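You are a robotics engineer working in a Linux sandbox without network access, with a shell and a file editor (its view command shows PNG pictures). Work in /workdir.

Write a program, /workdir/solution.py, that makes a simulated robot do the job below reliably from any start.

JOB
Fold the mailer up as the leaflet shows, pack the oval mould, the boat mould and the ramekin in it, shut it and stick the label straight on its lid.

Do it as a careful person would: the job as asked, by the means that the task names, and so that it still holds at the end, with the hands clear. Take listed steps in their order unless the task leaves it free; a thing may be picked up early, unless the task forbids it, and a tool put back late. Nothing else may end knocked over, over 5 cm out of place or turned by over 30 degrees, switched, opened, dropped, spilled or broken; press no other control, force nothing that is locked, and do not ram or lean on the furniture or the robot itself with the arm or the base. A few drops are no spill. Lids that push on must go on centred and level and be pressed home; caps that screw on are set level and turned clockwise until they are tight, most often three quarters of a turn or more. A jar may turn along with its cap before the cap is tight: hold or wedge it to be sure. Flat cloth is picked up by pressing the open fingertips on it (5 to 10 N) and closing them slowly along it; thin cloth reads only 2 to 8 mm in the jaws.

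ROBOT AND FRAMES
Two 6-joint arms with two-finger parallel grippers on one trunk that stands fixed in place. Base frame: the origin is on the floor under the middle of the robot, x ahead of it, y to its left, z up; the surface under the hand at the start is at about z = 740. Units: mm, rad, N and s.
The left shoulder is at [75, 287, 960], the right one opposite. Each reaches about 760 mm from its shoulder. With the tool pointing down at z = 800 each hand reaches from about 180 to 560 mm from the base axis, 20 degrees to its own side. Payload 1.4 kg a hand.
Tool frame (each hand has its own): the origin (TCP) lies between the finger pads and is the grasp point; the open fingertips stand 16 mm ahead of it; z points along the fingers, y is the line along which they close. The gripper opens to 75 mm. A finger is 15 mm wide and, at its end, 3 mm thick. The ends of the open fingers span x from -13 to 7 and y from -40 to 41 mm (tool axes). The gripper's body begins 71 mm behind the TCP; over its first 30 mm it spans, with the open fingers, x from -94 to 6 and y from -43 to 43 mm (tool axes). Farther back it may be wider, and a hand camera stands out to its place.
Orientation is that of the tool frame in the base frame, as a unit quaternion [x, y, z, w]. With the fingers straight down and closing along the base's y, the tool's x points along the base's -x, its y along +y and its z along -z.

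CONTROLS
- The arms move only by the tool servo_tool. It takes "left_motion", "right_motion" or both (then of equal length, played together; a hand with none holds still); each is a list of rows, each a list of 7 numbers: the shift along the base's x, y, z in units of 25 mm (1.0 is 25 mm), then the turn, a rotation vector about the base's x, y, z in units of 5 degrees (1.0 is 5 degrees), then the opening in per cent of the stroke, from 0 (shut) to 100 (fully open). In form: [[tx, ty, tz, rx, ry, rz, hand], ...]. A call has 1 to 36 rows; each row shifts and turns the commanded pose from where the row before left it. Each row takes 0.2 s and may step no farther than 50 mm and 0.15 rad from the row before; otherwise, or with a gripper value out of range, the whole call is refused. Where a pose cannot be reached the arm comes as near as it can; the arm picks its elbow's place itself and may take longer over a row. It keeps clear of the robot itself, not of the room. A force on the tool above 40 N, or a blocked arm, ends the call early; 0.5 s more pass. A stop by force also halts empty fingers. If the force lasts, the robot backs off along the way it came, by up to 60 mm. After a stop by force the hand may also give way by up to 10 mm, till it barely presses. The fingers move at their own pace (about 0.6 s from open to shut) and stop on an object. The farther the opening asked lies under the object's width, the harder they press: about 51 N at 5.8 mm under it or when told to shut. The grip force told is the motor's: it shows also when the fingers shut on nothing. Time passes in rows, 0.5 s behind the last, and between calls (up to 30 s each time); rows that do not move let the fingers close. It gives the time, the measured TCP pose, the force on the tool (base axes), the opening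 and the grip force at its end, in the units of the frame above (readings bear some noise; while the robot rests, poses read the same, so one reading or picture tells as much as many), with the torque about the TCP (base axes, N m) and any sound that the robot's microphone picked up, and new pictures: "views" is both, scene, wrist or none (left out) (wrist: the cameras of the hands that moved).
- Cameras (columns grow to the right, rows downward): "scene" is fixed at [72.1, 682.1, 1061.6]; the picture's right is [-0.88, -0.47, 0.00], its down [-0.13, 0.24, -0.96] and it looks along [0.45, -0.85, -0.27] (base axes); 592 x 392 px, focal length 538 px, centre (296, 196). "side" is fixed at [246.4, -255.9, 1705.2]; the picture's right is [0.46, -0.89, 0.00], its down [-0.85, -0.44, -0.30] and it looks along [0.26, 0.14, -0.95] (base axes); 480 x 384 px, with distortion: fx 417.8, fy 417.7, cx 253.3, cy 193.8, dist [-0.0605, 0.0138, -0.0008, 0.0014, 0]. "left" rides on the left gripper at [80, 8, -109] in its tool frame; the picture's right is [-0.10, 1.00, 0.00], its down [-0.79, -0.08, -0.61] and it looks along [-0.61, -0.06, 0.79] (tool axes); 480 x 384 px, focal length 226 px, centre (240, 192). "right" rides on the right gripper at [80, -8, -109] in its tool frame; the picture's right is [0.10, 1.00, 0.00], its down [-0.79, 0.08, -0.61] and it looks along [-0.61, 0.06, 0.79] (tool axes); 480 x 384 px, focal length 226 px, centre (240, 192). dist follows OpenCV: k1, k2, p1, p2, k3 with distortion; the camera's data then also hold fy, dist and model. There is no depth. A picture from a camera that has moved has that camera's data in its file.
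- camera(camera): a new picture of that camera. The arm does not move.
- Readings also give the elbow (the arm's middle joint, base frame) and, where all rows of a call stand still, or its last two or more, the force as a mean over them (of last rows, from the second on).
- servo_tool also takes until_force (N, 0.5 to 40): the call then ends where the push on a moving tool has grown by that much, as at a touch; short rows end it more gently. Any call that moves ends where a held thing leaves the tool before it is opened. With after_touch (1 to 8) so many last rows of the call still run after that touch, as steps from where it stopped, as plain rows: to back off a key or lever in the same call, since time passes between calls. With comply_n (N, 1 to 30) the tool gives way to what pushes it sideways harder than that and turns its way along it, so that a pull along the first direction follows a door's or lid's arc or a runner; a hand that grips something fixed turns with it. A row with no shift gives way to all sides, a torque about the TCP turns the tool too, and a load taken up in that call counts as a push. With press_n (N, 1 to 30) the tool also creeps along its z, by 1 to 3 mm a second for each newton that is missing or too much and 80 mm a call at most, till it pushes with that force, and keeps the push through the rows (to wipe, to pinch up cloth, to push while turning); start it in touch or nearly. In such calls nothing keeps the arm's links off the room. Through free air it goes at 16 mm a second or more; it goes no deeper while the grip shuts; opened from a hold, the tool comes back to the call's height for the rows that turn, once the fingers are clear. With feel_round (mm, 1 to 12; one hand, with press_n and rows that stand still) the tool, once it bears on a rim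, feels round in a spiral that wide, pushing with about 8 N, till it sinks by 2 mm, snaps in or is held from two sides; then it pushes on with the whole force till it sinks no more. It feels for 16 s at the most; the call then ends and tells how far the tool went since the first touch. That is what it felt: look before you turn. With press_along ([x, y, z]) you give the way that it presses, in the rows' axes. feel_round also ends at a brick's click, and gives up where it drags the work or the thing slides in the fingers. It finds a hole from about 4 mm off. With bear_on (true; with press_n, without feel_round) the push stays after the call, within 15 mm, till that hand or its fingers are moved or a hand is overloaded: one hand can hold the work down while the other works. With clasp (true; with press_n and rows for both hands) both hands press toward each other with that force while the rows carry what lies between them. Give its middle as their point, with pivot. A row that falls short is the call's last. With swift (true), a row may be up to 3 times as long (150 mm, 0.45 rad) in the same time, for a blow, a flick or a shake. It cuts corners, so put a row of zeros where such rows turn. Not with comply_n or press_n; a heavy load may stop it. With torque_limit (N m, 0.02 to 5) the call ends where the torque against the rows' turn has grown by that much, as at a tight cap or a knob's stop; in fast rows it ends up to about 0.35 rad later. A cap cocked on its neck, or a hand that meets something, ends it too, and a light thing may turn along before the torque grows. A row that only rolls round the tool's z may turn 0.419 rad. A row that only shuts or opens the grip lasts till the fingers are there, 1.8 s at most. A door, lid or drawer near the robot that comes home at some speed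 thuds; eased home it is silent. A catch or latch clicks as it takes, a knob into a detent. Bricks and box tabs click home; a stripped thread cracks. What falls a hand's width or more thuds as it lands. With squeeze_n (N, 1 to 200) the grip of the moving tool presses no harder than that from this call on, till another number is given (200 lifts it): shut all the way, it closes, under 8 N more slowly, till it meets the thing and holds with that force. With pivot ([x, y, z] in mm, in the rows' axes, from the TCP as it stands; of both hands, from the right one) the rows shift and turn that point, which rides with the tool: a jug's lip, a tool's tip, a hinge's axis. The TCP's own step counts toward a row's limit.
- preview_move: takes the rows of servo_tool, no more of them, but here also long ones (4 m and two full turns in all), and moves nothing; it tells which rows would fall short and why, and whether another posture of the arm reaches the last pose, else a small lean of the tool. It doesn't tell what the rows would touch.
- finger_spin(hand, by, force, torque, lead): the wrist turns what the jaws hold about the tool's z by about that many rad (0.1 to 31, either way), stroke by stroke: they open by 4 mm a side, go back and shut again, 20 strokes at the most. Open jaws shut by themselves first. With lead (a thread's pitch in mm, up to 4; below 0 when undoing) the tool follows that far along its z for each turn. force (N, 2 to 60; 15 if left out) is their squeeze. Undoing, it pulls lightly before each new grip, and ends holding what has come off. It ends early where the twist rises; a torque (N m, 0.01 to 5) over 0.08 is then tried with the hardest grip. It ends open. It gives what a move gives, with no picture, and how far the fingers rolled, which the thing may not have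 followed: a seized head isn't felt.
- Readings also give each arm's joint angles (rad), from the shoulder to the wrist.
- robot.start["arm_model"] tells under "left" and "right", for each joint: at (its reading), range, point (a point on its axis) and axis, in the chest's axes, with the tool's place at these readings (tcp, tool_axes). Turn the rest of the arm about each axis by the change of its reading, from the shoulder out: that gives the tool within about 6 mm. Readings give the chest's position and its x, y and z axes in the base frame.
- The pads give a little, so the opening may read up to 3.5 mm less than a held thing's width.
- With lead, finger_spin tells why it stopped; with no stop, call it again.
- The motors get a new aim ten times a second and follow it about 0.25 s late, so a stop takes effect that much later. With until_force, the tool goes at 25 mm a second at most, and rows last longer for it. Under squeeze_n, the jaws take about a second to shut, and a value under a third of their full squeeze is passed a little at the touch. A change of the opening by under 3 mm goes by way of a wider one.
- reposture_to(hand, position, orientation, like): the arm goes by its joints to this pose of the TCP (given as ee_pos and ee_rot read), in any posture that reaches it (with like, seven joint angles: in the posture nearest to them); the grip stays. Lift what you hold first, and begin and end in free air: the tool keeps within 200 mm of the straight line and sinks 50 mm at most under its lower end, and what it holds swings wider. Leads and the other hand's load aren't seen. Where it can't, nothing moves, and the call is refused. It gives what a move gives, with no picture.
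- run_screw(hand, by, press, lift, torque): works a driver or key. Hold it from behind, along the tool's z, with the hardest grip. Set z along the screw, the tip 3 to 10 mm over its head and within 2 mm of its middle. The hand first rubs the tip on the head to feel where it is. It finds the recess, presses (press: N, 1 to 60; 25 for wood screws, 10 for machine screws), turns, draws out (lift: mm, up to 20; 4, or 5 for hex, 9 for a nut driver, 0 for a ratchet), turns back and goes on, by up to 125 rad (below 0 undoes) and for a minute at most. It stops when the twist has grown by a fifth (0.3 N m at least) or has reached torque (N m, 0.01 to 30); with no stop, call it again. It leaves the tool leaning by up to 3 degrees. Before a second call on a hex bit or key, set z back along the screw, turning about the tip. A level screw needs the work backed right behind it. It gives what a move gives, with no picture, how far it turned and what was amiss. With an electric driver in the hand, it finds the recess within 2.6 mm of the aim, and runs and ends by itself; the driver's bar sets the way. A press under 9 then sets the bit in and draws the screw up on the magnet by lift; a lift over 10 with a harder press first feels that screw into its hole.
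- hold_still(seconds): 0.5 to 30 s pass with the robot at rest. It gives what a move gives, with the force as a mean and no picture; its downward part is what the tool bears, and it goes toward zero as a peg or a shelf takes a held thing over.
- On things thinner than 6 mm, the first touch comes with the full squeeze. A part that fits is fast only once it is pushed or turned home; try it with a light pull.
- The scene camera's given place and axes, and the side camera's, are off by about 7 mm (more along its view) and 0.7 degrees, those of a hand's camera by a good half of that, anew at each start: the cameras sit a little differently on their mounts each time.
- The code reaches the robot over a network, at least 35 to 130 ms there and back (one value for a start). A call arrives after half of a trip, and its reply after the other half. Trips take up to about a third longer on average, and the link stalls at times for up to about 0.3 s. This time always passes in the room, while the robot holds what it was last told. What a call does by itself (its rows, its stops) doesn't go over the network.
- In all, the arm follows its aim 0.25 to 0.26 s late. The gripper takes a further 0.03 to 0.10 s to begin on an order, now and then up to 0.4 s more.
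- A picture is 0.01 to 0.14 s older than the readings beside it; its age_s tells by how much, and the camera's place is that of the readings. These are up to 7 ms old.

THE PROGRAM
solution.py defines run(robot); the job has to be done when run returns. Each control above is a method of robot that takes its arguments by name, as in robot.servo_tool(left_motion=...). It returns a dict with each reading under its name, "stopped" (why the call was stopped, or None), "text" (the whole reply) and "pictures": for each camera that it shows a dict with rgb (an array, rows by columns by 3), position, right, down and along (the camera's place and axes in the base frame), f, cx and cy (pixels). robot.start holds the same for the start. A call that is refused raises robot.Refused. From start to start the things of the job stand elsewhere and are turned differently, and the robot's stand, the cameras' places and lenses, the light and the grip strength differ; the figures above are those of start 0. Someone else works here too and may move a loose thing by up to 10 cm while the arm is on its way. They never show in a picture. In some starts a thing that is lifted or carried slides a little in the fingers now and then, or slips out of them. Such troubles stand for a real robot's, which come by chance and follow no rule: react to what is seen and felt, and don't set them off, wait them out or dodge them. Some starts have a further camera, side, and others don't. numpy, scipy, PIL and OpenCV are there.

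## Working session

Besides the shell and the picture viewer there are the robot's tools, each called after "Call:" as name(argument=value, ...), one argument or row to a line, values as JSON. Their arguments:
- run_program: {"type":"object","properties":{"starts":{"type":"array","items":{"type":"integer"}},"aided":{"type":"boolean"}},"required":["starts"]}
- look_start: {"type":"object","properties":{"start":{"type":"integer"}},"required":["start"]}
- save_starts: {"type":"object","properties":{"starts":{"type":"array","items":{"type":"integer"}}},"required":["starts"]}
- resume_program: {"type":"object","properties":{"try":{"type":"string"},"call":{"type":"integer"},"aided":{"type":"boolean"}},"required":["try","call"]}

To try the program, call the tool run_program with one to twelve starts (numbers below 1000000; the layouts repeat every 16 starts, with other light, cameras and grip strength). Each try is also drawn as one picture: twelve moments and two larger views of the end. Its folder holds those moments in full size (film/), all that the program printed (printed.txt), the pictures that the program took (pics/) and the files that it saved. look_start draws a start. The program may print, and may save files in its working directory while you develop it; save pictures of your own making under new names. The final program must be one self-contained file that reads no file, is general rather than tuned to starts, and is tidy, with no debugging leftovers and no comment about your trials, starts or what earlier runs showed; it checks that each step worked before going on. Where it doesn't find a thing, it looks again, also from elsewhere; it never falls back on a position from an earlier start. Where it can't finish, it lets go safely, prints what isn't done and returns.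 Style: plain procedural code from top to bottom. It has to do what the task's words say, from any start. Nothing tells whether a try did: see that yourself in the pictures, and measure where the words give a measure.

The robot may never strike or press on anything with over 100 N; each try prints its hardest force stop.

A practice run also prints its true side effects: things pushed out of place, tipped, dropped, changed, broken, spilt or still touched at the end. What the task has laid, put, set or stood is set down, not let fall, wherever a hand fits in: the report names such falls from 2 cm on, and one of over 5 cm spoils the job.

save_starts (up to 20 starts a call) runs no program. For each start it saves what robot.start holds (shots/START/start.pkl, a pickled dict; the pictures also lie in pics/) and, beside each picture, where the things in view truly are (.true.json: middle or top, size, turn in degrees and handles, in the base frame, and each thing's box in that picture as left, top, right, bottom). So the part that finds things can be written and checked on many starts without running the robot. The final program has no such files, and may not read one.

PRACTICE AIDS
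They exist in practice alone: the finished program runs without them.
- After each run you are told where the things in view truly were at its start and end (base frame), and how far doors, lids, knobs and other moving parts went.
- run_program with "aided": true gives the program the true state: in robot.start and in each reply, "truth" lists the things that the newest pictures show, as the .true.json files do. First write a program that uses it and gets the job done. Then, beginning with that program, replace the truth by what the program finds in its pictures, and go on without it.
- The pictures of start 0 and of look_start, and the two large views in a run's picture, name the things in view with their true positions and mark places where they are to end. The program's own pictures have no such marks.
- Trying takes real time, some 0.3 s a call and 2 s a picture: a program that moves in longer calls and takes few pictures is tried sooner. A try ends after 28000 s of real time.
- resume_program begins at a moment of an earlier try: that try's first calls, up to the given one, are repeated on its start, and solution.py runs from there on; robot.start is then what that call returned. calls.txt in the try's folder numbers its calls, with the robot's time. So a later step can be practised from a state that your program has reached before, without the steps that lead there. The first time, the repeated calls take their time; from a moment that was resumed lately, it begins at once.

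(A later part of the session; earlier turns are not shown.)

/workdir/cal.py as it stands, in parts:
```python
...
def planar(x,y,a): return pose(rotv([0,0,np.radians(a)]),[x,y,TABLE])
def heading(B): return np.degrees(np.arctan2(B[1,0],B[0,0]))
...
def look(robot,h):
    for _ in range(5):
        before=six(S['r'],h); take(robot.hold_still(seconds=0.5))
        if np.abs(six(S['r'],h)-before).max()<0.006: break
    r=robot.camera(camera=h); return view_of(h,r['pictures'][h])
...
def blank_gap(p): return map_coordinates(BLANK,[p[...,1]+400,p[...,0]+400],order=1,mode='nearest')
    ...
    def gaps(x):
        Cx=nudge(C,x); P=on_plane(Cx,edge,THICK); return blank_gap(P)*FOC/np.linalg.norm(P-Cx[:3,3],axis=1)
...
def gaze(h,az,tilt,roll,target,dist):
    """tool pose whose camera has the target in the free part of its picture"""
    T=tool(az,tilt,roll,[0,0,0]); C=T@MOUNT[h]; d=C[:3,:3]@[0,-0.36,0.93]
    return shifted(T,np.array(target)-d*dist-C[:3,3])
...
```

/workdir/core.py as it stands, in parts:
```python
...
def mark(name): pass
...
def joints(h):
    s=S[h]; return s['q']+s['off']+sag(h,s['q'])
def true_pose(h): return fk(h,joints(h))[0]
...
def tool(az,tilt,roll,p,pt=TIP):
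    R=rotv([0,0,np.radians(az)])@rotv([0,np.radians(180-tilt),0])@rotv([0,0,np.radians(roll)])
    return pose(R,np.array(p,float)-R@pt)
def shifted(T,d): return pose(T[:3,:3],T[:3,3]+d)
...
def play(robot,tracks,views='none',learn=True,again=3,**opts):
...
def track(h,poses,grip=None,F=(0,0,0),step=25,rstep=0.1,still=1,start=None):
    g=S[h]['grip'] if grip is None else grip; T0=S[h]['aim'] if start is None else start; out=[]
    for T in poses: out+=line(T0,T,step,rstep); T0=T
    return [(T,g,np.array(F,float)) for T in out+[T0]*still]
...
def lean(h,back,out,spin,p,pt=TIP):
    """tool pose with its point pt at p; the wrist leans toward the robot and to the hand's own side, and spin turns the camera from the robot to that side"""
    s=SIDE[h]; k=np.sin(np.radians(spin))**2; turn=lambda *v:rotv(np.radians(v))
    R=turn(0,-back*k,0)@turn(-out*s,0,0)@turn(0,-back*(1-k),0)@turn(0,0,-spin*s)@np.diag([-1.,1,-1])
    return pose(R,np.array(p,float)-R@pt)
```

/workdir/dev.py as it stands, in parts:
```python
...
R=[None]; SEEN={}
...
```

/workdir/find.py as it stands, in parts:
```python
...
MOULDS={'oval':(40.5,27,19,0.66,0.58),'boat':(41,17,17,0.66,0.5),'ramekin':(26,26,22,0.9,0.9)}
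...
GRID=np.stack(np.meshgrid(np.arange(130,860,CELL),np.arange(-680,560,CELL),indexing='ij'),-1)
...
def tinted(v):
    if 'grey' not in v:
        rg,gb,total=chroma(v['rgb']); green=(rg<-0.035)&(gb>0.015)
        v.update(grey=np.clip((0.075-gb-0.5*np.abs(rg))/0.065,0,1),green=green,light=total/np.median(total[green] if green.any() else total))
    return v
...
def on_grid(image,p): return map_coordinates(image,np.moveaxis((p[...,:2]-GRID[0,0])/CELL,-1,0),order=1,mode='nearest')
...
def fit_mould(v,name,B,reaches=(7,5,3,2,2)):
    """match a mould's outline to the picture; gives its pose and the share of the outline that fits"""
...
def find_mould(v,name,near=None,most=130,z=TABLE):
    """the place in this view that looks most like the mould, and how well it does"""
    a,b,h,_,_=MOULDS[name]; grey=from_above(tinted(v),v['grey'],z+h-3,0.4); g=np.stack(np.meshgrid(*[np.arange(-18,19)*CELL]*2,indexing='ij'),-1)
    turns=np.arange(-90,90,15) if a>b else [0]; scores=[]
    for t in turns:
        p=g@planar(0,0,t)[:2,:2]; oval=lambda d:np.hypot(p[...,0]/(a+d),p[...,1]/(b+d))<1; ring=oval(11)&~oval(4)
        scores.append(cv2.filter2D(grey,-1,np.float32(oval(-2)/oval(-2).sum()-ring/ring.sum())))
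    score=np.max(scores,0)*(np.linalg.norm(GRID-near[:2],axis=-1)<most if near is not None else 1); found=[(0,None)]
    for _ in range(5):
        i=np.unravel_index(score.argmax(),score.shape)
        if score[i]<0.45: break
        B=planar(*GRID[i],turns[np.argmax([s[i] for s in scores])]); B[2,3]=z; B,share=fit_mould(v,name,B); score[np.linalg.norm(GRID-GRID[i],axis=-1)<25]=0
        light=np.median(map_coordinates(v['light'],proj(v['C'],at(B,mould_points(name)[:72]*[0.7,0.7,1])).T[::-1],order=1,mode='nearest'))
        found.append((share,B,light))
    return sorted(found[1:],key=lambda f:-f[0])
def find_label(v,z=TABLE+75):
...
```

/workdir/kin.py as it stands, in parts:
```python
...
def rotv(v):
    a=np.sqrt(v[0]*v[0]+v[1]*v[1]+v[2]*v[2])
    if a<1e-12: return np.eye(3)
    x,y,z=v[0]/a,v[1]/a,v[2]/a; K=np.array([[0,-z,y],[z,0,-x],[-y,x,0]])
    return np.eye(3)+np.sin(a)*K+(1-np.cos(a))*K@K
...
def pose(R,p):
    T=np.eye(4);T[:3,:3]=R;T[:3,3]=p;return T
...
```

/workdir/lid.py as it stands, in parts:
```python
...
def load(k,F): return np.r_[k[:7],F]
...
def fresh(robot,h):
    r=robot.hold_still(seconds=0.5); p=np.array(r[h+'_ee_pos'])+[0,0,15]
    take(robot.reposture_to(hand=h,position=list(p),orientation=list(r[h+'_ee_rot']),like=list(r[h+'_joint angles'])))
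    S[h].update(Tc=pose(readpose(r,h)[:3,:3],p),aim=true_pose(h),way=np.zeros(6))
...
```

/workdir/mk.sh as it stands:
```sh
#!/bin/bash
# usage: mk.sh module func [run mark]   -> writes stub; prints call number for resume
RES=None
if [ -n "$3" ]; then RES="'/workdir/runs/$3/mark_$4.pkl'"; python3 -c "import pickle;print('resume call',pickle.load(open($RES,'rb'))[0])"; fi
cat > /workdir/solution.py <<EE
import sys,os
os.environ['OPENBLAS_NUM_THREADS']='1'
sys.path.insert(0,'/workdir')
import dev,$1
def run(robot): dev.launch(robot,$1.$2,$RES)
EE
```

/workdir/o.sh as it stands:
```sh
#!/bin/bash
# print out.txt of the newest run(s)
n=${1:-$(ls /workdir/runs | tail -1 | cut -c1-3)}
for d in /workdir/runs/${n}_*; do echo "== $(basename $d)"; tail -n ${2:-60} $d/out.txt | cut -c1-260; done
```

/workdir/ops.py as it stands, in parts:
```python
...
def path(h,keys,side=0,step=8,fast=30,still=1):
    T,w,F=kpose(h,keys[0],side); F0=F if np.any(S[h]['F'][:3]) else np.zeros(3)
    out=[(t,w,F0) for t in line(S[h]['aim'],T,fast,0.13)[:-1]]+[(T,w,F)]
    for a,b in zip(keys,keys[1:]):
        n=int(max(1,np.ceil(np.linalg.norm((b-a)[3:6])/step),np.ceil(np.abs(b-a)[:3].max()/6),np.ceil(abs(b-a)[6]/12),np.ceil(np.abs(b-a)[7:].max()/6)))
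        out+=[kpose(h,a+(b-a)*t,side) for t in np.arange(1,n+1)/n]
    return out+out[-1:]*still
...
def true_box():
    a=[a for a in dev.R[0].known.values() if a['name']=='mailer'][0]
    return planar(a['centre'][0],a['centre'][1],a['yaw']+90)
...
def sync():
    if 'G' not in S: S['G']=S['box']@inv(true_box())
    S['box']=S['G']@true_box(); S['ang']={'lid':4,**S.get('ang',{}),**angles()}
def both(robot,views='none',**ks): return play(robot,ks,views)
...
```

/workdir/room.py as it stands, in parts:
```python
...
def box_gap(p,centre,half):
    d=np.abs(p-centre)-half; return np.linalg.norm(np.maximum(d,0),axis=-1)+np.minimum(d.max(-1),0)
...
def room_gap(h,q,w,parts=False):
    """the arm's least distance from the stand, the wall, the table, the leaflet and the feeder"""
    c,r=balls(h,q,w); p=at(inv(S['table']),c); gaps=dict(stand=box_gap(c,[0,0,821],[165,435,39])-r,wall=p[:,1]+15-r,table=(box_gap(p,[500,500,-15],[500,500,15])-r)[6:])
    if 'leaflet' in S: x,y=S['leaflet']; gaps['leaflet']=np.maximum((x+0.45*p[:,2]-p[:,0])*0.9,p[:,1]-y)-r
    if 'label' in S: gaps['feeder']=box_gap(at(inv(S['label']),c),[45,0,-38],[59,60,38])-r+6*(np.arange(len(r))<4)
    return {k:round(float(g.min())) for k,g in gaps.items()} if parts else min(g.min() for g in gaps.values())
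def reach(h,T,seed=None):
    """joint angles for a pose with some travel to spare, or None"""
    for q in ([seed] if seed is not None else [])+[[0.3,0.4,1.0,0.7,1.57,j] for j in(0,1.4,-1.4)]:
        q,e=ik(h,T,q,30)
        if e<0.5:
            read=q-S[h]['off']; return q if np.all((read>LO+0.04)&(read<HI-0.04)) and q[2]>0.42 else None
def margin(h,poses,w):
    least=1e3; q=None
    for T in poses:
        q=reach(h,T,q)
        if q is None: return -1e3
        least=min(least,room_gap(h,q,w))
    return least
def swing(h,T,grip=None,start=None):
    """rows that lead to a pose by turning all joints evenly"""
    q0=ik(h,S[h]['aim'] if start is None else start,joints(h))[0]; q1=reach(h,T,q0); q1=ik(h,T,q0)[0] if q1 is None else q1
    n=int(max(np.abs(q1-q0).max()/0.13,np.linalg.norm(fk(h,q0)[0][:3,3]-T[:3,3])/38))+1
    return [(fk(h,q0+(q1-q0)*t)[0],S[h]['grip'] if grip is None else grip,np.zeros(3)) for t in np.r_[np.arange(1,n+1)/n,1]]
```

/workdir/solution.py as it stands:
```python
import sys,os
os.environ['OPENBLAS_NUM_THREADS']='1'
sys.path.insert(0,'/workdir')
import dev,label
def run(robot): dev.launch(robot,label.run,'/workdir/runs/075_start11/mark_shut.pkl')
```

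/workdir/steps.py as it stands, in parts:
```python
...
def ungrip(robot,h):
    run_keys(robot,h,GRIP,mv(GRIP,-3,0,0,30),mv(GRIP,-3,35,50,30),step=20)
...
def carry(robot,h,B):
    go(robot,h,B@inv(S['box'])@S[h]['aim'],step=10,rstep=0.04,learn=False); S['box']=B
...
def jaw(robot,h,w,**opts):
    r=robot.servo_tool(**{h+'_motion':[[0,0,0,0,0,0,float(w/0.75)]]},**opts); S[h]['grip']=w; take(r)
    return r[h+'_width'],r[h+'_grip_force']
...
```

```bash
cd /workdir; python3 - <<'E'
import re
s=open('room.py').read()
s=s.replace("""    if 'leaflet' in S: x,y=S['leaflet']; gaps['leaflet']=np.maximum((x+0.45*p[:,2]-p[:,0])*0.9,p[:,1]-y)-r
""","""    gaps['leaflet']=np.maximum((398+0.45*p[:,2]-p[:,0])*0.9,p[:,1]-634)-r; gaps['neighbour']=np.maximum(815-p[:,1],p[:,2]-110)-r
    for name,B in S.get('moulds',{}).items():
        a,b,height=MOULDS[name][:3]
        if name!=S.get('wanted'): gaps[name]=box_gap(at(inv(B),c),0,[a-12,b-12,height-12])-12-r
    if S.get('standing'): p=at(inv(S['box']),c); gaps['box']=np.minimum(box_gap(p,[0,0,30],[55,90,31]),box_gap(p,[54,0,135],[10,125,78]))-r
""")
open('room.py','w').write(s)
s=open('find.py').read()
s=s.replace("""        found.append((share,B,light))
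    return sorted(found[1:],key=lambda f:-f[0])""","""        found.append((share*(1 if (light<1.15)==(name=='boat') else 0.8),B))
    return max(found,key=lambda f:f[0])""")
open('find.py','w').write(s)
E
cat > pack.py <<'E'
from lid import *
from room import *
PAD=np.array([-1,0,8.])
SEATS={'oval':(R,-0.7,43),'boat':(L,0,-53),'ramekin':(L,19.5,-9.7)}
def thing(n): return [a for a in dev.R[0].known.values() if n in a['name']][0]
def snap(robot,tag,name,cams):
    ims=[robot.camera(camera=c)['pictures'][c]['rgb'][:384,:480] for c in cams]
    cv2.imwrite(f's{dev.R[0].n:03d}_{name}_{tag}.png',np.hstack(ims)[...,::-1]); a=thing(name); b=true_box()
    print(name,tag,at(inv(b),a['centre']),'yaw',round((a['yaw']+180-heading(b))%180-90),'tilt',a['tilt'],a['foot_top_z'],'box',b[:2,3],round(heading(b),1),A('lid','front'),S['r'][cams[0]+'_width'])
def turned(a): return pose(rotv([0,0,np.radians(a)]),[0,0,0])
def raised(T,z): return shifted(T,[0,0,z])
def grasp(h,name,back=36):
    """the tool's pose in the mould's frame: tins are held across their rims, the ramekin by its wall"""
    return lean(h,6,15,90,[-24.5,0,11]) if name=='ramekin' else lean(h,back,3,0,[0,0,MOULDS[name][2]-1],PAD)
def opening(name): return 30 if name=='ramekin' else 2*MOULDS[name][1]+20
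def standoff(T,d): return shifted(T,-T[:3,2]*d*0.7+[0,0,d*0.5])
def ease(h,name,T):
    """how much room the arm has for a grasp, less a little for a wrist that is turned far"""
    room=margin(h,[T,standoff(T,40),standoff(T,110)],opening(name))
    return room if room<0 else min(room,14)-abs(reach(h,T)[5])*2
def best_hold(h,name,B,leans):
    holds=[(B@turned(a),grasp(h,name,back)) for back in leans for a in range(0,360,30 if name=='ramekin' else 180)]
    return max(((ease(h,name,B@G),B,G) for B,G in holds),key=lambda c:c[0])
def travel(robot,h,T,grip=None,lifts=(0,40,80,130)):
    """go to a pose by the lowest way that is clear"""
    w=S[h]['grip'] if grip is None else grip; ways=[]; T0=S[h]['aim']
    for z in lifts:
        top=max(T0[2,3],T[2,3])+z-40; a,b=[raised(X,max(top-X[2,3],0)) for X in(T0,T)]
        rows=track(h,[a],still=0)+swing(h,b,w,a)[:-1]+track(h,[T],w,start=b); q=joints(h); gaps=[]
        for X,_,_ in rows: q=ik(h,X,q)[0]; gaps.append(room_gap(h,q,w))
        ways.append((min(gaps)-min(gaps[0],gaps[-1],15),rows))
        if ways[-1][0]>-2: break
    print('travel',h,[round(w[0]) for w in ways])
    return play(robot,{h:max(ways,key=lambda w:w[0])[1]})
def spy(robot,h,name):
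    """look for a mould from above where it was last seen, then from farther off"""
    last=S['moulds'][name][:3,3]; az=np.degrees(np.arctan2(last[1]-300*SIDE[h],last[0]-60))
    for dist,most in((260,130),(340,260)):
        poses=[gaze(h,az+da,tilt,0,last,dist) for tilt in(5,20,-8) for da in(0,-30,30)]
        for T in sorted(poses,key=lambda T:-min(margin(h,[T],75),25))[:2]:
            travel(robot,h,T,75); share,B=find_mould(look(robot,h),name,last,most); print('spy',share)
            if share>0.55: S['moulds'][name]=B; return
    raise RuntimeError(name+' not found')
def pick(robot,h,name,B,G):
    """take hold of a mould; tells whether it is in the fingers"""
    w=opening(name); travel(robot,h,standoff(B@G,110),w)
    for d in(35,0):
        seen,share=fit_mould(tinted(look(robot,h)),name,B,(14,9,5,3,2)); print('pick',d,round(share,2),(inv(B)@seen)[:2,3],heading(inv(B)@seen))
        if share<0.45 or np.linalg.norm((seen-B)[:3,3])>(20 if d else 8): go(robot,h,standoff(B@G,110)); return False
        B=S['moulds'][name]=shifted(B,(seen-B)[:3,3]) if name=='ramekin' else seen
        go(robot,h,standoff(B@G,d),step=12,tol=1.5)
    snap(robot,'at',name,[h])
    jaw(robot,h,0,squeeze_n=25); go(robot,h,raised(B@G,30),step=10); snap(robot,'up',name,[h])
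    return holding(h,name)
def holding(h,name):
    w=S['r'][h+'_width']; return 0.6<w<8 if name=='ramekin' else abs(w-2*MOULDS[name][1]+1)<6
def in_hand(robot,h,name,G):
    """the grasp as the hand's camera shows it"""
    v=tinted(look(robot,h)); B=true_pose(h)@inv(G); seen,share=fit_mould(v,name,B,(10,7,5,3,2)); d=inv(B)@seen; print('in hand',round(share,2),d[:2,3],heading(d))
    return shifted(G,-d[:3,3]*([0,1,0] if name=='ramekin' else [1,0,0])) if share>0.3 else G
def seat_pose(h,name):
    _,x,y=SEATS[name]; s=SIDE[h]; B=S['box']@shifted(np.eye(4),[x,y,THICK])
    if name=='ramekin': return B
    Rm=rotv([-np.radians(13)*s,0,0]); foot=np.array([0,s*MOULDS[name][1]*MOULDS[name][4],0])
    return B@turned(-4*s)@pose(Rm,foot-Rm@foot)
def pack_one(robot,name):
    h=SEATS[name][0]; s=SIDE[h]; S['wanted']=name; spy(robot,h,name)
    print('seen',at(inv(S['G']),S['moulds'][name][:3,3]),thing(name)['centre'])
    score,B,G=best_hold(h,name,S['moulds'][name],[36]); print('ease',score)
    assert pick(robot,h,name,B,G)
    over=lambda z,y=0:shifted(seat_pose(h,name)@G,bv([-4*(z>30),y,z]))
    travel(robot,h,over(75,s*165-SEATS[name][2])); go(robot,h,over(75,s*10),step=20); sync(); G=in_hand(robot,h,name,G); snap(robot,'over',name,[h,'scene'])
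    go(robot,h,over(30,s*3),step=10,tol=1.5); go(robot,h,over(6),step=6,tol=1); go(robot,h,over(0),step=3,learn=False); snap(robot,'down',name,[h,'scene'])
    jaw(robot,h,S['r'][h+'_width']+7); go(robot,h,over(25),over(70,s*10),step=10); snap(robot,'off',name,[h,'side'])
    go(robot,h,over(80,s*165-SEATS[name][2]),step=25); del S['moulds'][name]; mark(name)
def run(robot):
    robot.camera(camera='side'); fresh(robot,L); sync(); carry(robot,R,planar(412,10,0)); ungrip(robot,R); robot.camera(camera='side'); sync()
    S['table']=S['G']@planar(354,-434,0); S['standing']=True; S['label']=S['G']@raised(planar(524,-355,-90),75)
    S['moulds']={n:planar(*p,0) for n,p in dict(oval=(450,-374),boat=(470,304),ramekin=(577,300)).items()}
    go(robot,R,raised(S[R]['aim'],40)); mark('ready')
    for name in SEATS: pack_one(robot,name)
E
./mk.sh pack run 065_start11 sideL
```

```text
resume call 152
```

Call:
resume_program(
  try="065_start11",
  call=152,
  aided=true,
)

```text
start 11: the program ran to its end; ended at 335 s after 7 calls; force stops 0; side effects: none; picture: runs/083_start11/film.png
truly, at the start (base frame, mm): mailer middle [427.0, -25.0, 741.0], turned -90.0 degrees; oval mould middle [450.0, -374.0, 749.0], turned -26.0 degrees; mailer inside top [431.0, -25.0, 743.0], turned -90.0 degrees; boat mould middle [470.0, 304.0, 748.0], turned 167.0 degrees; ramekin middle [577.0, 300.0, 751.0], turned 129.0 degrees; label middle [524.0, -355.0, 815.0], turned -90.0 degrees; mailer right front ear middle [348.0, -132.0, 741.0], turned to -0.0 degrees (shut 90.0, open 0.0); mailer left front ear middle [348.0, 83.0, 741.0], turned to -0.0 degrees (shut 90.0, open 0.0); mailer right wall top middle [427.0, -174.0, 741.0], turned to -0.0 degrees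 (shut 90.0, open 0.0); mailer right outer wall middle [427.0, -142.0, 741.0], turned to -0.0 degrees (shut 90.0, open 0.0); mailer right inner wall middle [427.0, -206.0, 741.0], turned to -0.0 degrees (shut 90.0, open 0.0); mailer left wall top middle [427.0, 125.0, 741.0], turned to -0.0 degrees (shut 90.0, open 0.0); mailer left outer wall middle [427.0, 93.0, 741.0], turned to -0.0 degrees (shut 90.0, open 0.0); mailer left inner wall middle [427.0, 157.0, 741.0], turned to -0.0 degrees (shut 90.0, open 0.0); mailer front wall middle [347.0, -24.0, 741.0], turned to -0.0 degrees (shut 90.0, open 0.0); mailer right back ear middle [506.0, -132.0, 741.0], turned to 0.0 degrees (shut 90.0, open 0.0)
truly, at the end (base frame, mm): mailer middle [402.0, 18.0, 741.0], turned -88.0 degrees; oval mould middle [450.0, -374.0, 749.0], turned -26.0 degrees; mailer inside top [406.0, 18.0, 743.0], turned -88.0 degrees; boat mould middle [470.0, 304.0, 748.0], turned 167.0 degrees; ramekin middle [577.0, 300.0, 751.0], turned 129.0 degrees; label middle [524.0, -355.0, 815.0], turned -90.0 degrees; mailer left wall top middle [399.0, 103.0, 799.0], turned to 94.8 degrees (shut 90.0, open 0.0); mailer right wall top middle [406.0, -67.0, 799.0], turned to 94.5 degrees (shut 90.0, open 0.0); mailer left lid wing middle [459.0, 118.0, 849.0], turned to -1.4 degrees (shut 90.0, open 0.0); mailer left front ear middle [371.0, 102.0, 769.0], turned to 89.4 degrees (shut 90.0, open 0.0); mailer left outer wall middle [399.0, 107.0, 771.0], turned to 89.5 degrees (shut 90.0, open 0.0); mailer left inner wall middle [399.0, 99.0, 771.0], turned to 84.5 degrees (shut 90.0, open 0.0); mailer left back ear middle [430.0, 104.0, 771.0], turned to 89.4 degrees (shut 90.0, open 0.0); mailer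 right lid wing middle [466.0, -78.0, 849.0], turned to -1.3 degrees (shut 90.0, open 0.0); mailer right outer wall middle [406.0, -70.0, 771.0], turned to 89.5 degrees (shut 90.0, open 0.0); mailer right inner wall middle [405.0, -63.0, 771.0], turned to 84.7 degrees (shut 90.0, open 0.0)
truly, parts that move: mailer right front ear turns from 90 (shut) to 0 (open) degrees: -0 at the start, -0 to -0 on the way, -0 at the end; mailer left front ear turns from 90 (shut) to 0 (open) degrees: -0 at the start, -0 to 89.4 on the way, 89.4 at the end; mailer right wall top turns from 90 (shut) to 0 (open) degrees: -0 at the start, -0 to 94.6 on the way, 94.5 at the end; mailer right outer wall turns from 90 (shut) to 0 (open) degrees: -0 at the start, -0 to 89.5 on the way, 89.5 at the end; mailer right inner wall turns from 90 (shut) to 0 (open) degrees: -0 at the start, -0 to 84.7 on the way, 84.7 at the end; mailer left wall top turns from 90 (shut) to 0 (open) degrees: -0 at the start, -0 to 94.8 on the way, 94.8 at the end; mailer left outer wall turns from 90 (shut) to 0 (open) degrees: -0 at the start, -0 to 89.5 on the way, 89.5 at the end; mailer left inner wall turns from 90 (shut) to 0 (open) degrees: -0 at the start, -0 to 84.5 on the way, 84.5 at the end
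```

```bash
cd /workdir; ./o.sh "" 100 | cut -c1-190; d=$(ls -d runs/* | tail -1); ls $d/s*.png
```

```text
== 083_start11
159 MARK ready
159 travel right [-26, -24, -14, 1]
159 UNREACH right 98 [ 474. -365.  877.]
159 Traceback (most recent call last):
  File "/workdir/dev.py", line 20, in launch
    try: fn(robot)
         ~~^^^^^^^
  File "/workdir/pack.py", line 81, in run
    for name in SEATS: pack_one(robot,name)
                       ~~~~~~~~^^^^^^^^^^^^
  File "/workdir/pack.py", line 67, in pack_one
    h=SEATS[name][0]; s=SIDE[h]; S['wanted']=name; spy(robot,h,name)
                                                   ~~~^^^^^^^^^^^^^^
  File "/workdir/pack.py", line 41, in spy
    travel(robot,h,T,75); share,B=find_mould(look(robot,h),name,last,most); print('spy',share)
    ~~~~~~^^^^^^^^^^^^^^
  File "/workdir/pack.py", line 34, in travel
    return play(robot,{h:max(ways,key=lambda w:w[0])[1]})
  File "/workdir/core.py", line 75, in play
    for h,t in tracks.items(): plan[h],driven[h]=commands(h,[(T,t[k-1][1] if 0<k<n-1 else w,F) for k,(T,w,F) in enumerate(t)])
                                                 ~~~~~~~~^^^^^^^^^^^^^^^^^^^^^^^^^^^^^^^^^^^^^^^^^^^^^^^^^^^^^^^^^^^^^^^^^^^^^
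  File "/workdir/core.py", line 54, in commands
    if worst>40: raise RuntimeError('out of reach')
                 ^^^^^^^^^^^^^^^^^^^^^^^^^^^^^^^^^^
RuntimeError: out of reach

159 MARK end
159 END real 11 cpu 2 sim 335.2ls: cannot access 'runs/083_start11/s*.png': No such file or directory
```

```bash
cd /workdir; cat > room.py <<'E'
from find import *
def box_gap(p,centre,half):
    d=np.abs(p-centre)-half; return np.linalg.norm(np.maximum(d,0),axis=-1)+np.minimum(d.max(-1),0)
def balls(h,q,w):
    """centres and radii of balls that stand for the arm; the first six are the fingers' ends"""
    T,P,A=fk(h,q); both=lambda p:[[x,s*y,z,r] for x,y,z,r in p for s in(1,-1)]
    hand=np.array(both([(1,w/2+1,14,3),(-6,w/2+2,-3,9),(-16,w/2+3,-22,14),(-45,w/2+10,-45,16),(-82,w/2+14,-56,14),(-6,w/2+14,-52,14)])+both([(x,34,z,14) for x in(-82,-44,-6) for z in(-74,-90)])
        +[[88,8*SIDE[h],-118,23],[45,4*SIDE[h],-118,8],[-44,0,-135,32],[-44,0,-175,32]]+S[h].get('load',[]))
    arm=[P[4],P[4]+A[4]*40,P[3]+A[3]*12,P[3]-A[3]*12,*[P[3]+(P[2]-P[3])*t for t in(0.25,0.5,0.75,1)]]
    return np.r_[at(T,hand[:,:3]),arm],np.r_[hand[:,3],[38]*len(arm)]
def room_gap(h,q,w,spare=0,parts=False):
    """the arm's least distance from all that stands about; the first balls may be spared the table"""
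    c,r=balls(h,q,w); p=at(inv(S['table']),c); gaps=dict(stand=box_gap(c,[0,0,821],[165,435,39])-r,wall=p[:,1]+15-r,table=(box_gap(p,[500,500,-15],[500,500,15])-r)[spare:])
    gaps['leaflet']=np.maximum((398+0.45*p[:,2]-p[:,0])*0.9,p[:,1]-634)-r; gaps['neighbour']=np.maximum(815-p[:,1],p[:,2]-110)-r
    for name,B in S.get('moulds',{}).items():
        a,b,height=MOULDS[name][:3]
        if name!=S.get('wanted'): gaps[name]=box_gap(at(inv(B),c),0,[a-12,b-12,height-12])-12-r
    if S.get('standing'): p=at(inv(S['box']),c); gaps['box']=np.minimum(box_gap(p,[0,0,30],[55,90,31]),box_gap(p,[54,0,135],[10,125,78]))-r
    if 'label' in S: gaps['feeder']=box_gap(at(inv(S['label']),c),[45,0,-38],[59,60,38])-r+6*(np.arange(len(r))<4)
    return {k:round(float(g.min())) for k,g in gaps.items()} if parts else min(g.min() for g in gaps.values())
def arms_gap(h,q,w,other):
    c,r=balls(h,q,w); return (np.linalg.norm(c[:,None]-other[0],axis=-1)-r[:,None]-other[1]).min()-25
def reach(h,T,seed=None):
    """joint angles for a pose with some travel to spare, or None"""
    for q in ([seed] if seed is not None else [])+[[0.3,0.4,1.0,0.7,1.57,j] for j in(0,1.4,-1.4)]:
        q,e=ik(h,T,q,30)
        if e<0.5:
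            read=q-S[h]['off']; return q if np.all((read>LO+0.04)&(read<HI-0.04)) and q[2]>0.42 else None
def margin(h,poses,w):
    least=1e3; q=None
    for T in poses:
        q=reach(h,T,q)
        if q is None: return -1e3
        least=min(least,room_gap(h,q,w,6))
    return least
def between(h,q0,q1):
    n=int(max(np.abs(q1-q0).max()/0.13,np.linalg.norm((fk(h,q0)[0]-fk(h,q1)[0])[:3,3])/35))+1
    return [q0+(q1-q0)*k/n for k in range(1,n+1)]
DETOURS=sorted(([x,y,z] for x in(0,-50,50,-110,110) for y in(0,-60,60,-130,130) for z in(0,25,60,110,170)),key=np.linalg.norm)
def swing(h,T,grip=None):
    """rows that lead to a pose by turning all joints evenly, with the least detour that keeps the arm clear"""
    w=S[h]['grip'] if grip is None else grip; q0=ik(h,S[h]['aim'],joints(h))[0]; q1=reach(h,T,q0); q1=ik(h,T,q0)[0] if q1 is None else q1
    other=balls(OTHER[h],joints(OTHER[h]),S[OTHER[h]]['grip']); gap=lambda q:min(room_gap(h,q,w),arms_gap(h,q,w,other))
    ends=[(q,gap(q)-3) for q in(q0,q1)]; middle=(q0+q1)/2; best=(-1e9,None)
    for d in DETOURS:
        via=np.clip(ik(h,shifted(fk(h,middle)[0],d),middle,6)[0],LO+0.1,HI-0.1); way=between(h,q0,via)+between(h,via,q1); least=1e9
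        for q in way:
            least=min(least,gap(q)-min(18,*[g+20*np.abs(q-end).max() for end,g in ends]))
            if least<best[0]: break
        best=max(best,(least,way),key=lambda b:b[0])
        if least>0: break
    print('swing',h,d,round(best[0]),[round(g) for _,g in ends])
    return [(fk(h,q)[0],w,np.zeros(3)) for q in best[1]+[q1]]
def travel(robot,h,T,grip=None): return play(robot,{h:swing(h,T,grip)})
E
python3 - <<'E'
s=open('/workdir/pack.py').read()
a=s.index('def travel'); b=s.index('def spy')
s=s[:a]+s[b:]
s=s.replace("""    jaw(robot,h,0,squeeze_n=25); go(""","""    jaw(robot,h,0,squeeze_n=25); a,b=MOULDS[name][:2]; S[h]['load']=[[*at(inv(G),[x,y,10]),12] for x in(12-a,a-12) for y in(12-b,b-12)]; go(""")
s=s.replace("""    jaw(robot,h,S['r'][h+'_width']+7); go(""","""    jaw(robot,h,S['r'][h+'_width']+7); S[h]['load']=[]; go(""")
s=s.replace("""    go(robot,h,over(80,s*165-SEATS[name][2]),step=25); del""","""    go(robot,h,over(80,s*230-SEATS[name][2]),step=25); del""")
s=s.replace("go(robot,R,raised(S[R]['aim'],40)); mark","go(robot,R,raised(S[R]['aim'],40)); travel(robot,L,tool(-20,20,0,[380,250,860])); mark")
open('/workdir/pack.py','w').write(s)
E
./mk.sh pack run 065_start11 sideL
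```

```text
resume call 152
```

Call:
resume_program(
  try="065_start11",
  call=152,
  aided=true,
)

```text
start 11: the program ran to its end; ended at 350 s after 16 calls; force stops 2, the hardest at 42 N; side effects: none; picture: runs/084_start11/film.png
truly, at the start (base frame, mm): mailer middle [427.0, -25.0, 741.0], turned -90.0 degrees; oval mould middle [450.0, -374.0, 749.0], turned -26.0 degrees; mailer inside top [431.0, -25.0, 743.0], turned -90.0 degrees; boat mould middle [470.0, 304.0, 748.0], turned 167.0 degrees; ramekin middle [577.0, 300.0, 751.0], turned 129.0 degrees; label middle [524.0, -355.0, 815.0], turned -90.0 degrees; mailer right front ear middle [348.0, -132.0, 741.0], turned to -0.0 degrees (shut 90.0, open 0.0); mailer left front ear middle [348.0, 83.0, 741.0], turned to -0.0 degrees (shut 90.0, open 0.0); mailer right wall top middle [427.0, -174.0, 741.0], turned to -0.0 degrees (shut 90.0, open 0.0); mailer right outer wall middle [427.0, -142.0, 741.0], turned to -0.0 degrees (shut 90.0, open 0.0); mailer right inner wall middle [427.0, -206.0, 741.0], turned to -0.0 degrees (shut 90.0, open 0.0); mailer left wall top middle [427.0, 125.0, 741.0], turned to -0.0 degrees (shut 90.0, open 0.0); mailer left outer wall middle [427.0, 93.0, 741.0], turned to -0.0 degrees (shut 90.0, open 0.0); mailer left inner wall middle [427.0, 157.0, 741.0], turned to -0.0 degrees (shut 90.0, open 0.0); mailer front wall middle [347.0, -24.0, 741.0], turned to -0.0 degrees (shut 90.0, open 0.0); mailer right back ear middle [506.0, -132.0, 741.0], turned to 0.0 degrees (shut 90.0, open 0.0)
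truly, at the end (base frame, mm): mailer middle [404.0, 19.0, 741.0], turned -88.0 degrees; oval mould middle [450.0, -374.0, 749.0], turned -26.0 degrees; mailer inside top [408.0, 19.0, 743.0], turned -88.0 degrees; boat mould middle [470.0, 304.0, 748.0], turned 167.0 degrees; ramekin middle [577.0, 300.0, 751.0], turned 129.0 degrees; label middle [524.0, -355.0, 815.0], turned -90.0 degrees; mailer left lid wing middle [461.0, 119.0, 849.0], turned to -1.4 degrees (shut 90.0, open 0.0); mailer left wall top middle [401.0, 104.0, 799.0], turned to 94.8 degrees (shut 90.0, open 0.0); mailer left front ear middle [373.0, 103.0, 769.0], turned to 89.4 degrees (shut 90.0, open 0.0); mailer left outer wall middle [401.0, 107.0, 771.0], turned to 89.5 degrees (shut 90.0, open 0.0); plain silver cup middle [418.0, 400.0, 753.0], turned -128.0 degrees; mailer left inner wall middle [401.0, 100.0, 771.0], turned to 84.5 degrees (shut 90.0, open 0.0); mailer left back ear middle [432.0, 105.0, 771.0], turned to 89.4 degrees (shut 90.0, open 0.0); label feeder middle [569.0, -355.0, 777.0], turned -90.0 degrees; fluted gold cup middle [494.0, 400.0, 753.0], turned -128.0 degrees; mailer right lid wing middle [466.0, -77.0, 849.0], turned to -1.3 degrees (shut 90.0, open 0.0)
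truly, parts that move: mailer right front ear turns from 90 (shut) to 0 (open) degrees: -0 at the start, -0 to -0 on the way, -0 at the end; mailer left front ear turns from 90 (shut) to 0 (open) degrees: -0 at the start, -0 to 89.4 on the way, 89.4 at the end; mailer right wall top turns from 90 (shut) to 0 (open) degrees: -0 at the start, -0 to 94.6 on the way, 94.5 at the end; mailer right outer wall turns from 90 (shut) to 0 (open) degrees: -0 at the start, -0 to 89.5 on the way, 89.5 at the end; mailer right inner wall turns from 90 (shut) to 0 (open) degrees: -0 at the start, -0 to 84.7 on the way, 84.7 at the end; mailer left wall top turns from 90 (shut) to 0 (open) degrees: -0 at the start, -0 to 94.8 on the way, 94.8 at the end; mailer left outer wall turns from 90 (shut) to 0 (open) degrees: -0 at the start, -0 to 89.5 on the way, 89.5 at the end; mailer left inner wall turns from 90 (shut) to 0 (open) degrees: -0 at the start, -0 to 84.5 on the way, 84.5 at the end
```

```bash
cd /workdir; ./o.sh "" 100 | cut -c1-190; d=$(ls -d runs/* | tail -1); ls $d/s*.png
```

```text
== 084_start11
159 swing left [0, 0, 0] 2 [15, 67]
160 MARK ready
160 swing right [-110, 0, 60] 7 [34, 35]
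163 spy 0.9082603380505848
163 seen [ 445.7 -377.9  740. ] [450.0, -374.0, 749.0]
163 ease -129.98531355574943
163 swing right [0, 0, 0] 3 [35, -133]
164 STOP stopped in row 10 (right hand): the force on the tool passed its limit
167 pick 35 0.0 [0. 0.] 6.040960336256933e-16
168 STOP stopped in row 7 (right hand): the force on the tool passed its limit 
168 Traceback (most recent call last):
  File "/workdir/dev.py", line 20, in launch
    try: fn(robot)
         ~~^^^^^^^
  File "/workdir/pack.py", line 70, in run
    for name in SEATS: pack_one(robot,name)
                       ~~~~~~~~^^^^^^^^^^^^
  File "/workdir/pack.py", line 59, in pack_one
    assert pick(robot,h,name,B,G)
           ~~~~^^^^^^^^^^^^^^^^^^
AssertionError

168 MARK end
168 END real 28 cpu 2 sim 350.0ls: cannot access 'runs/084_start11/s*.png': No such file or directory
```

```bash
cd /workdir; python3 - <<'E'
import json,glob
for s in range(16):
    seen={}
    for f in glob.glob(f'shots/{s}/pics/*.true.json')+glob.glob(f'shots/{s}/*.true.json'):
        d=json.load(open(f)); d=d if isinstance(d,list) else d.get('things',d)
        for a in d:
            if not a['name'].startswith('mailer'): seen[a['name']]=a
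    print(s,[(n[:14],[round(x) for x in a.get('centre',a.get('top'))],round(a['yaw']),[round(x) for x in a['size']] if s==0 or 'cup' not in n and 'mould' not in n and n not in('label','ramekin','label feeder','leaflet') else '') for n,a in seen.items() if n not in('label','label feeder')])
E
```

```text
0 [('oval mould', [408, -349, 749], 83, [54, 81, 19]), ('boat mould', [366, 231, 748], 139, [34, 82, 17]), ('ramekin', [589, 131, 751], 111, [52, 52, 22])]
1 [('oval mould', [504, -376, 749], -16, ''), ('boat mould', [445, 265, 748], 95, ''), ('ramekin', [641, 185, 751], 122, '')]
2 [('oval mould', [383, -329, 749], -145, ''), ('boat mould', [555, 209, 748], -34, ''), ('ramekin', [365, 321, 751], 77, ''), ('plain silver c', [318, 550, 753], -154, ''), ('fluted gold cu', [394, 400, 753], -128, '')]
3 [('oval mould', [344, -502, 749], 21, ''), ('boat mould', [375, 155, 748], -144, ''), ('ramekin', [597, 59, 751], 32, '')]
4 [('oval mould', [453, -289, 749], 83, ''), ('boat mould', [370, 246, 748], 138, ''), ('ramekin', [561, 153, 754], -17, '')]
5 [('oval mould', [327, -413, 749], -169, ''), ('boat mould', [542, 178, 748], 101, ''), ('ramekin', [571, 95, 751], 87, ''), ('plain silver c', [318, 525, 753], -167, ''), ('fluted gold cu', [394, 525, 753], -167, '')]
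6 [('oval mould', [298, -469, 749], -139, ''), ('boat mould', [447, 225, 748], 81, ''), ('ramekin', [594, 95, 753], -46, ''), ('plain silver c', [318, 300, 753], -128, ''), ('fluted gold cu', [394, 375, 753], -141, '')]
7 [('oval mould', [424, -350, 749], 65, ''), ('boat mould', [415, 253, 748], -109, ''), ('ramekin', [595, 158, 751], -118, '')]
8 [('oval mould', [281, -426, 749], -66, ''), ('boat mould', [511, 170, 748], 128, ''), ('ramekin', [419, 116, 751], -2, ''), ('plain silver c', [268, 300, 753], -128, ''), ('fluted gold cu', [344, 300, 753], -128, '')]
9 [('oval mould', [400, -396, 749], -60, ''), ('boat mould', [394, 113, 748], -74, ''), ('ramekin', [522, 109, 751], -141, '')]
10 [('oval mould', [430, -268, 749], 3, ''), ('boat mould', [490, 304, 748], -69, ''), ('ramekin', [614, 239, 751], 30, ''), ('plain silver c', [418, 625, 753], -167, ''), ('fluted gold cu', [494, 475, 753], -141, '')]
11 [('oval mould', [450, -374, 749], -26, ''), ('boat mould', [470, 304, 748], 167, ''), ('ramekin', [577, 300, 751], 129, '')]
12 [('oval mould', [419, -245, 749], -64, ''), ('boat mould', [356, 181, 751], 27, ''), ('ramekin', [585, 287, 751], -96, '')]
13 [('oval mould', [323, -254, 749], 2, ''), ('boat mould', [601, 220, 748], -169, ''), ('ramekin', [408, 311, 751], -78, ''), ('plain silver c', [318, 550, 753], -154, '')]
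14 [('oval mould', [444, -297, 749], -34, ''), ('boat mould', [524, 210, 748], -6, ''), ('ramekin', [393, 255, 751], 132, '')]
15 [('oval mould', [366, -331, 749], 49, ''), ('boat mould', [436, 140, 751], -15, ''), ('ramekin', [321, 251, 751], 89, '')]
```

```bash
cd /workdir; sed -i "s/gaps\['neighbour'\]=np.maximum(815-p\[:,1\],p\[:,2\]-110)-r/gaps['neighbour']=np.maximum(803-p[:,1],p[:,2]-30)-r/" room.py
python3 - <<'E'
s=open('/workdir/pack.py').read()
a=s.index('def ease'); b=s.index('def spy')
s=s[:a]+'''def ease(h,name,T):
    """how much room the arm has for a grasp, less a little for a wrist that is turned far"""
    room=margin(h,[T,standoff(T,40),standoff(T,110)],opening(name))
    return room if room<0 else min(room,14)-abs(reach(h,T)[5])*2
def holds(h,name,B,leans=(36,)):
    """the ways to take a mould, best first: their ease, the mould's frame and the grasp"""
    ways=[(B@turned(a),grasp(h,name,back)) for back in leans[:1 if name=='ramekin' else None] for a in range(0,360,45 if name=='ramekin' else 180)]
    return sorted(((ease(h,name,B@G),B,G) for B,G in ways),key=lambda c:-c[0])
def swept(P,poses): return np.min([blank_gap((P[...,:2]-B[:2,3])@B[:2,:2]) for B in poses],0)
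def parking(h,name,G,poses):
    """a bare place near by, off the blank's way, where the mould can be put down and taken up again"""
    P=np.dstack([GRID,np.full(GRID.shape[:2],TABLE)])[::5,::5].reshape(-1,3); p=at(inv(S['table']),P); packer=SEATS[name][0]
    room=np.min([p[:,0],p[:,1],795-p[:,1],swept(P,poses),on_grid(S['bare'],P)+15]+[np.linalg.norm(P-B[:3,3],axis=1)-MOULDS[n][0]-10 for n,B in S['moulds'].items() if n!=name],0)-MOULDS[name][0]
    far=np.maximum(np.hypot(P[:,0]-60,P[:,1]-300*SIDE[packer])-430,0); cost=np.linalg.norm(P-S['moulds'][name][:3,3],axis=1)+far-8*np.minimum(room,25)
    for i in [i for i in np.argsort(cost) if room[i]>3][:400:2]:
        az=np.degrees(np.arctan2(P[i,1]-300*SIDE[packer],P[i,0]-60))
        for da in (0,-40,40):
            B=planar(*P[i,:2],az+da)
            if ease(packer,name,B@grasp(packer,name))>8 and ease(h,name,B@G)>8: return B
    raise RuntimeError('no place for the '+name)
'''+s[b:]
open('/workdir/pack.py','w').write(s)
E
cat > t2.py <<'E'
from pack import *
import json,glob,time,pickle,os
EDGE=[254,354,254,254,304,254,254,304,204,304,354,354,304,254,304,204]
def layout(s):
    seen={}
    for f in glob.glob(f'shots/{s}/pics/*.true.json'):
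        d=json.load(open(f)); d=d if isinstance(d,list) else d.get('things',d)
        for a in d: seen[a['name']]=a
    return seen
if __name__=='__main__':
  for s in range(16):
    t=layout(s); m=t['mailer']; print(s,m['centre'],t['label']['centre'], t['label feeder']['centre'])
E
grep -l "right edge\|EDGE" *.py; python3 - <<'E'
import pickle,numpy as np,sys
sys.path.insert(0,'/workdir')
from find import *
for s in (0,3,4,6,8,9,12,15):
    d=pickle.load(open(f'/workdir/runs/077_start{s}/views.pkl','rb'))
    if s==0: print(type(d), d.keys() if isinstance(d,dict) else [type(x) for x in d])
E
```

```text
t2.py
<class 'dict'> dict_keys(['survey', 'G', 'box', 'close', 'truth'])
```

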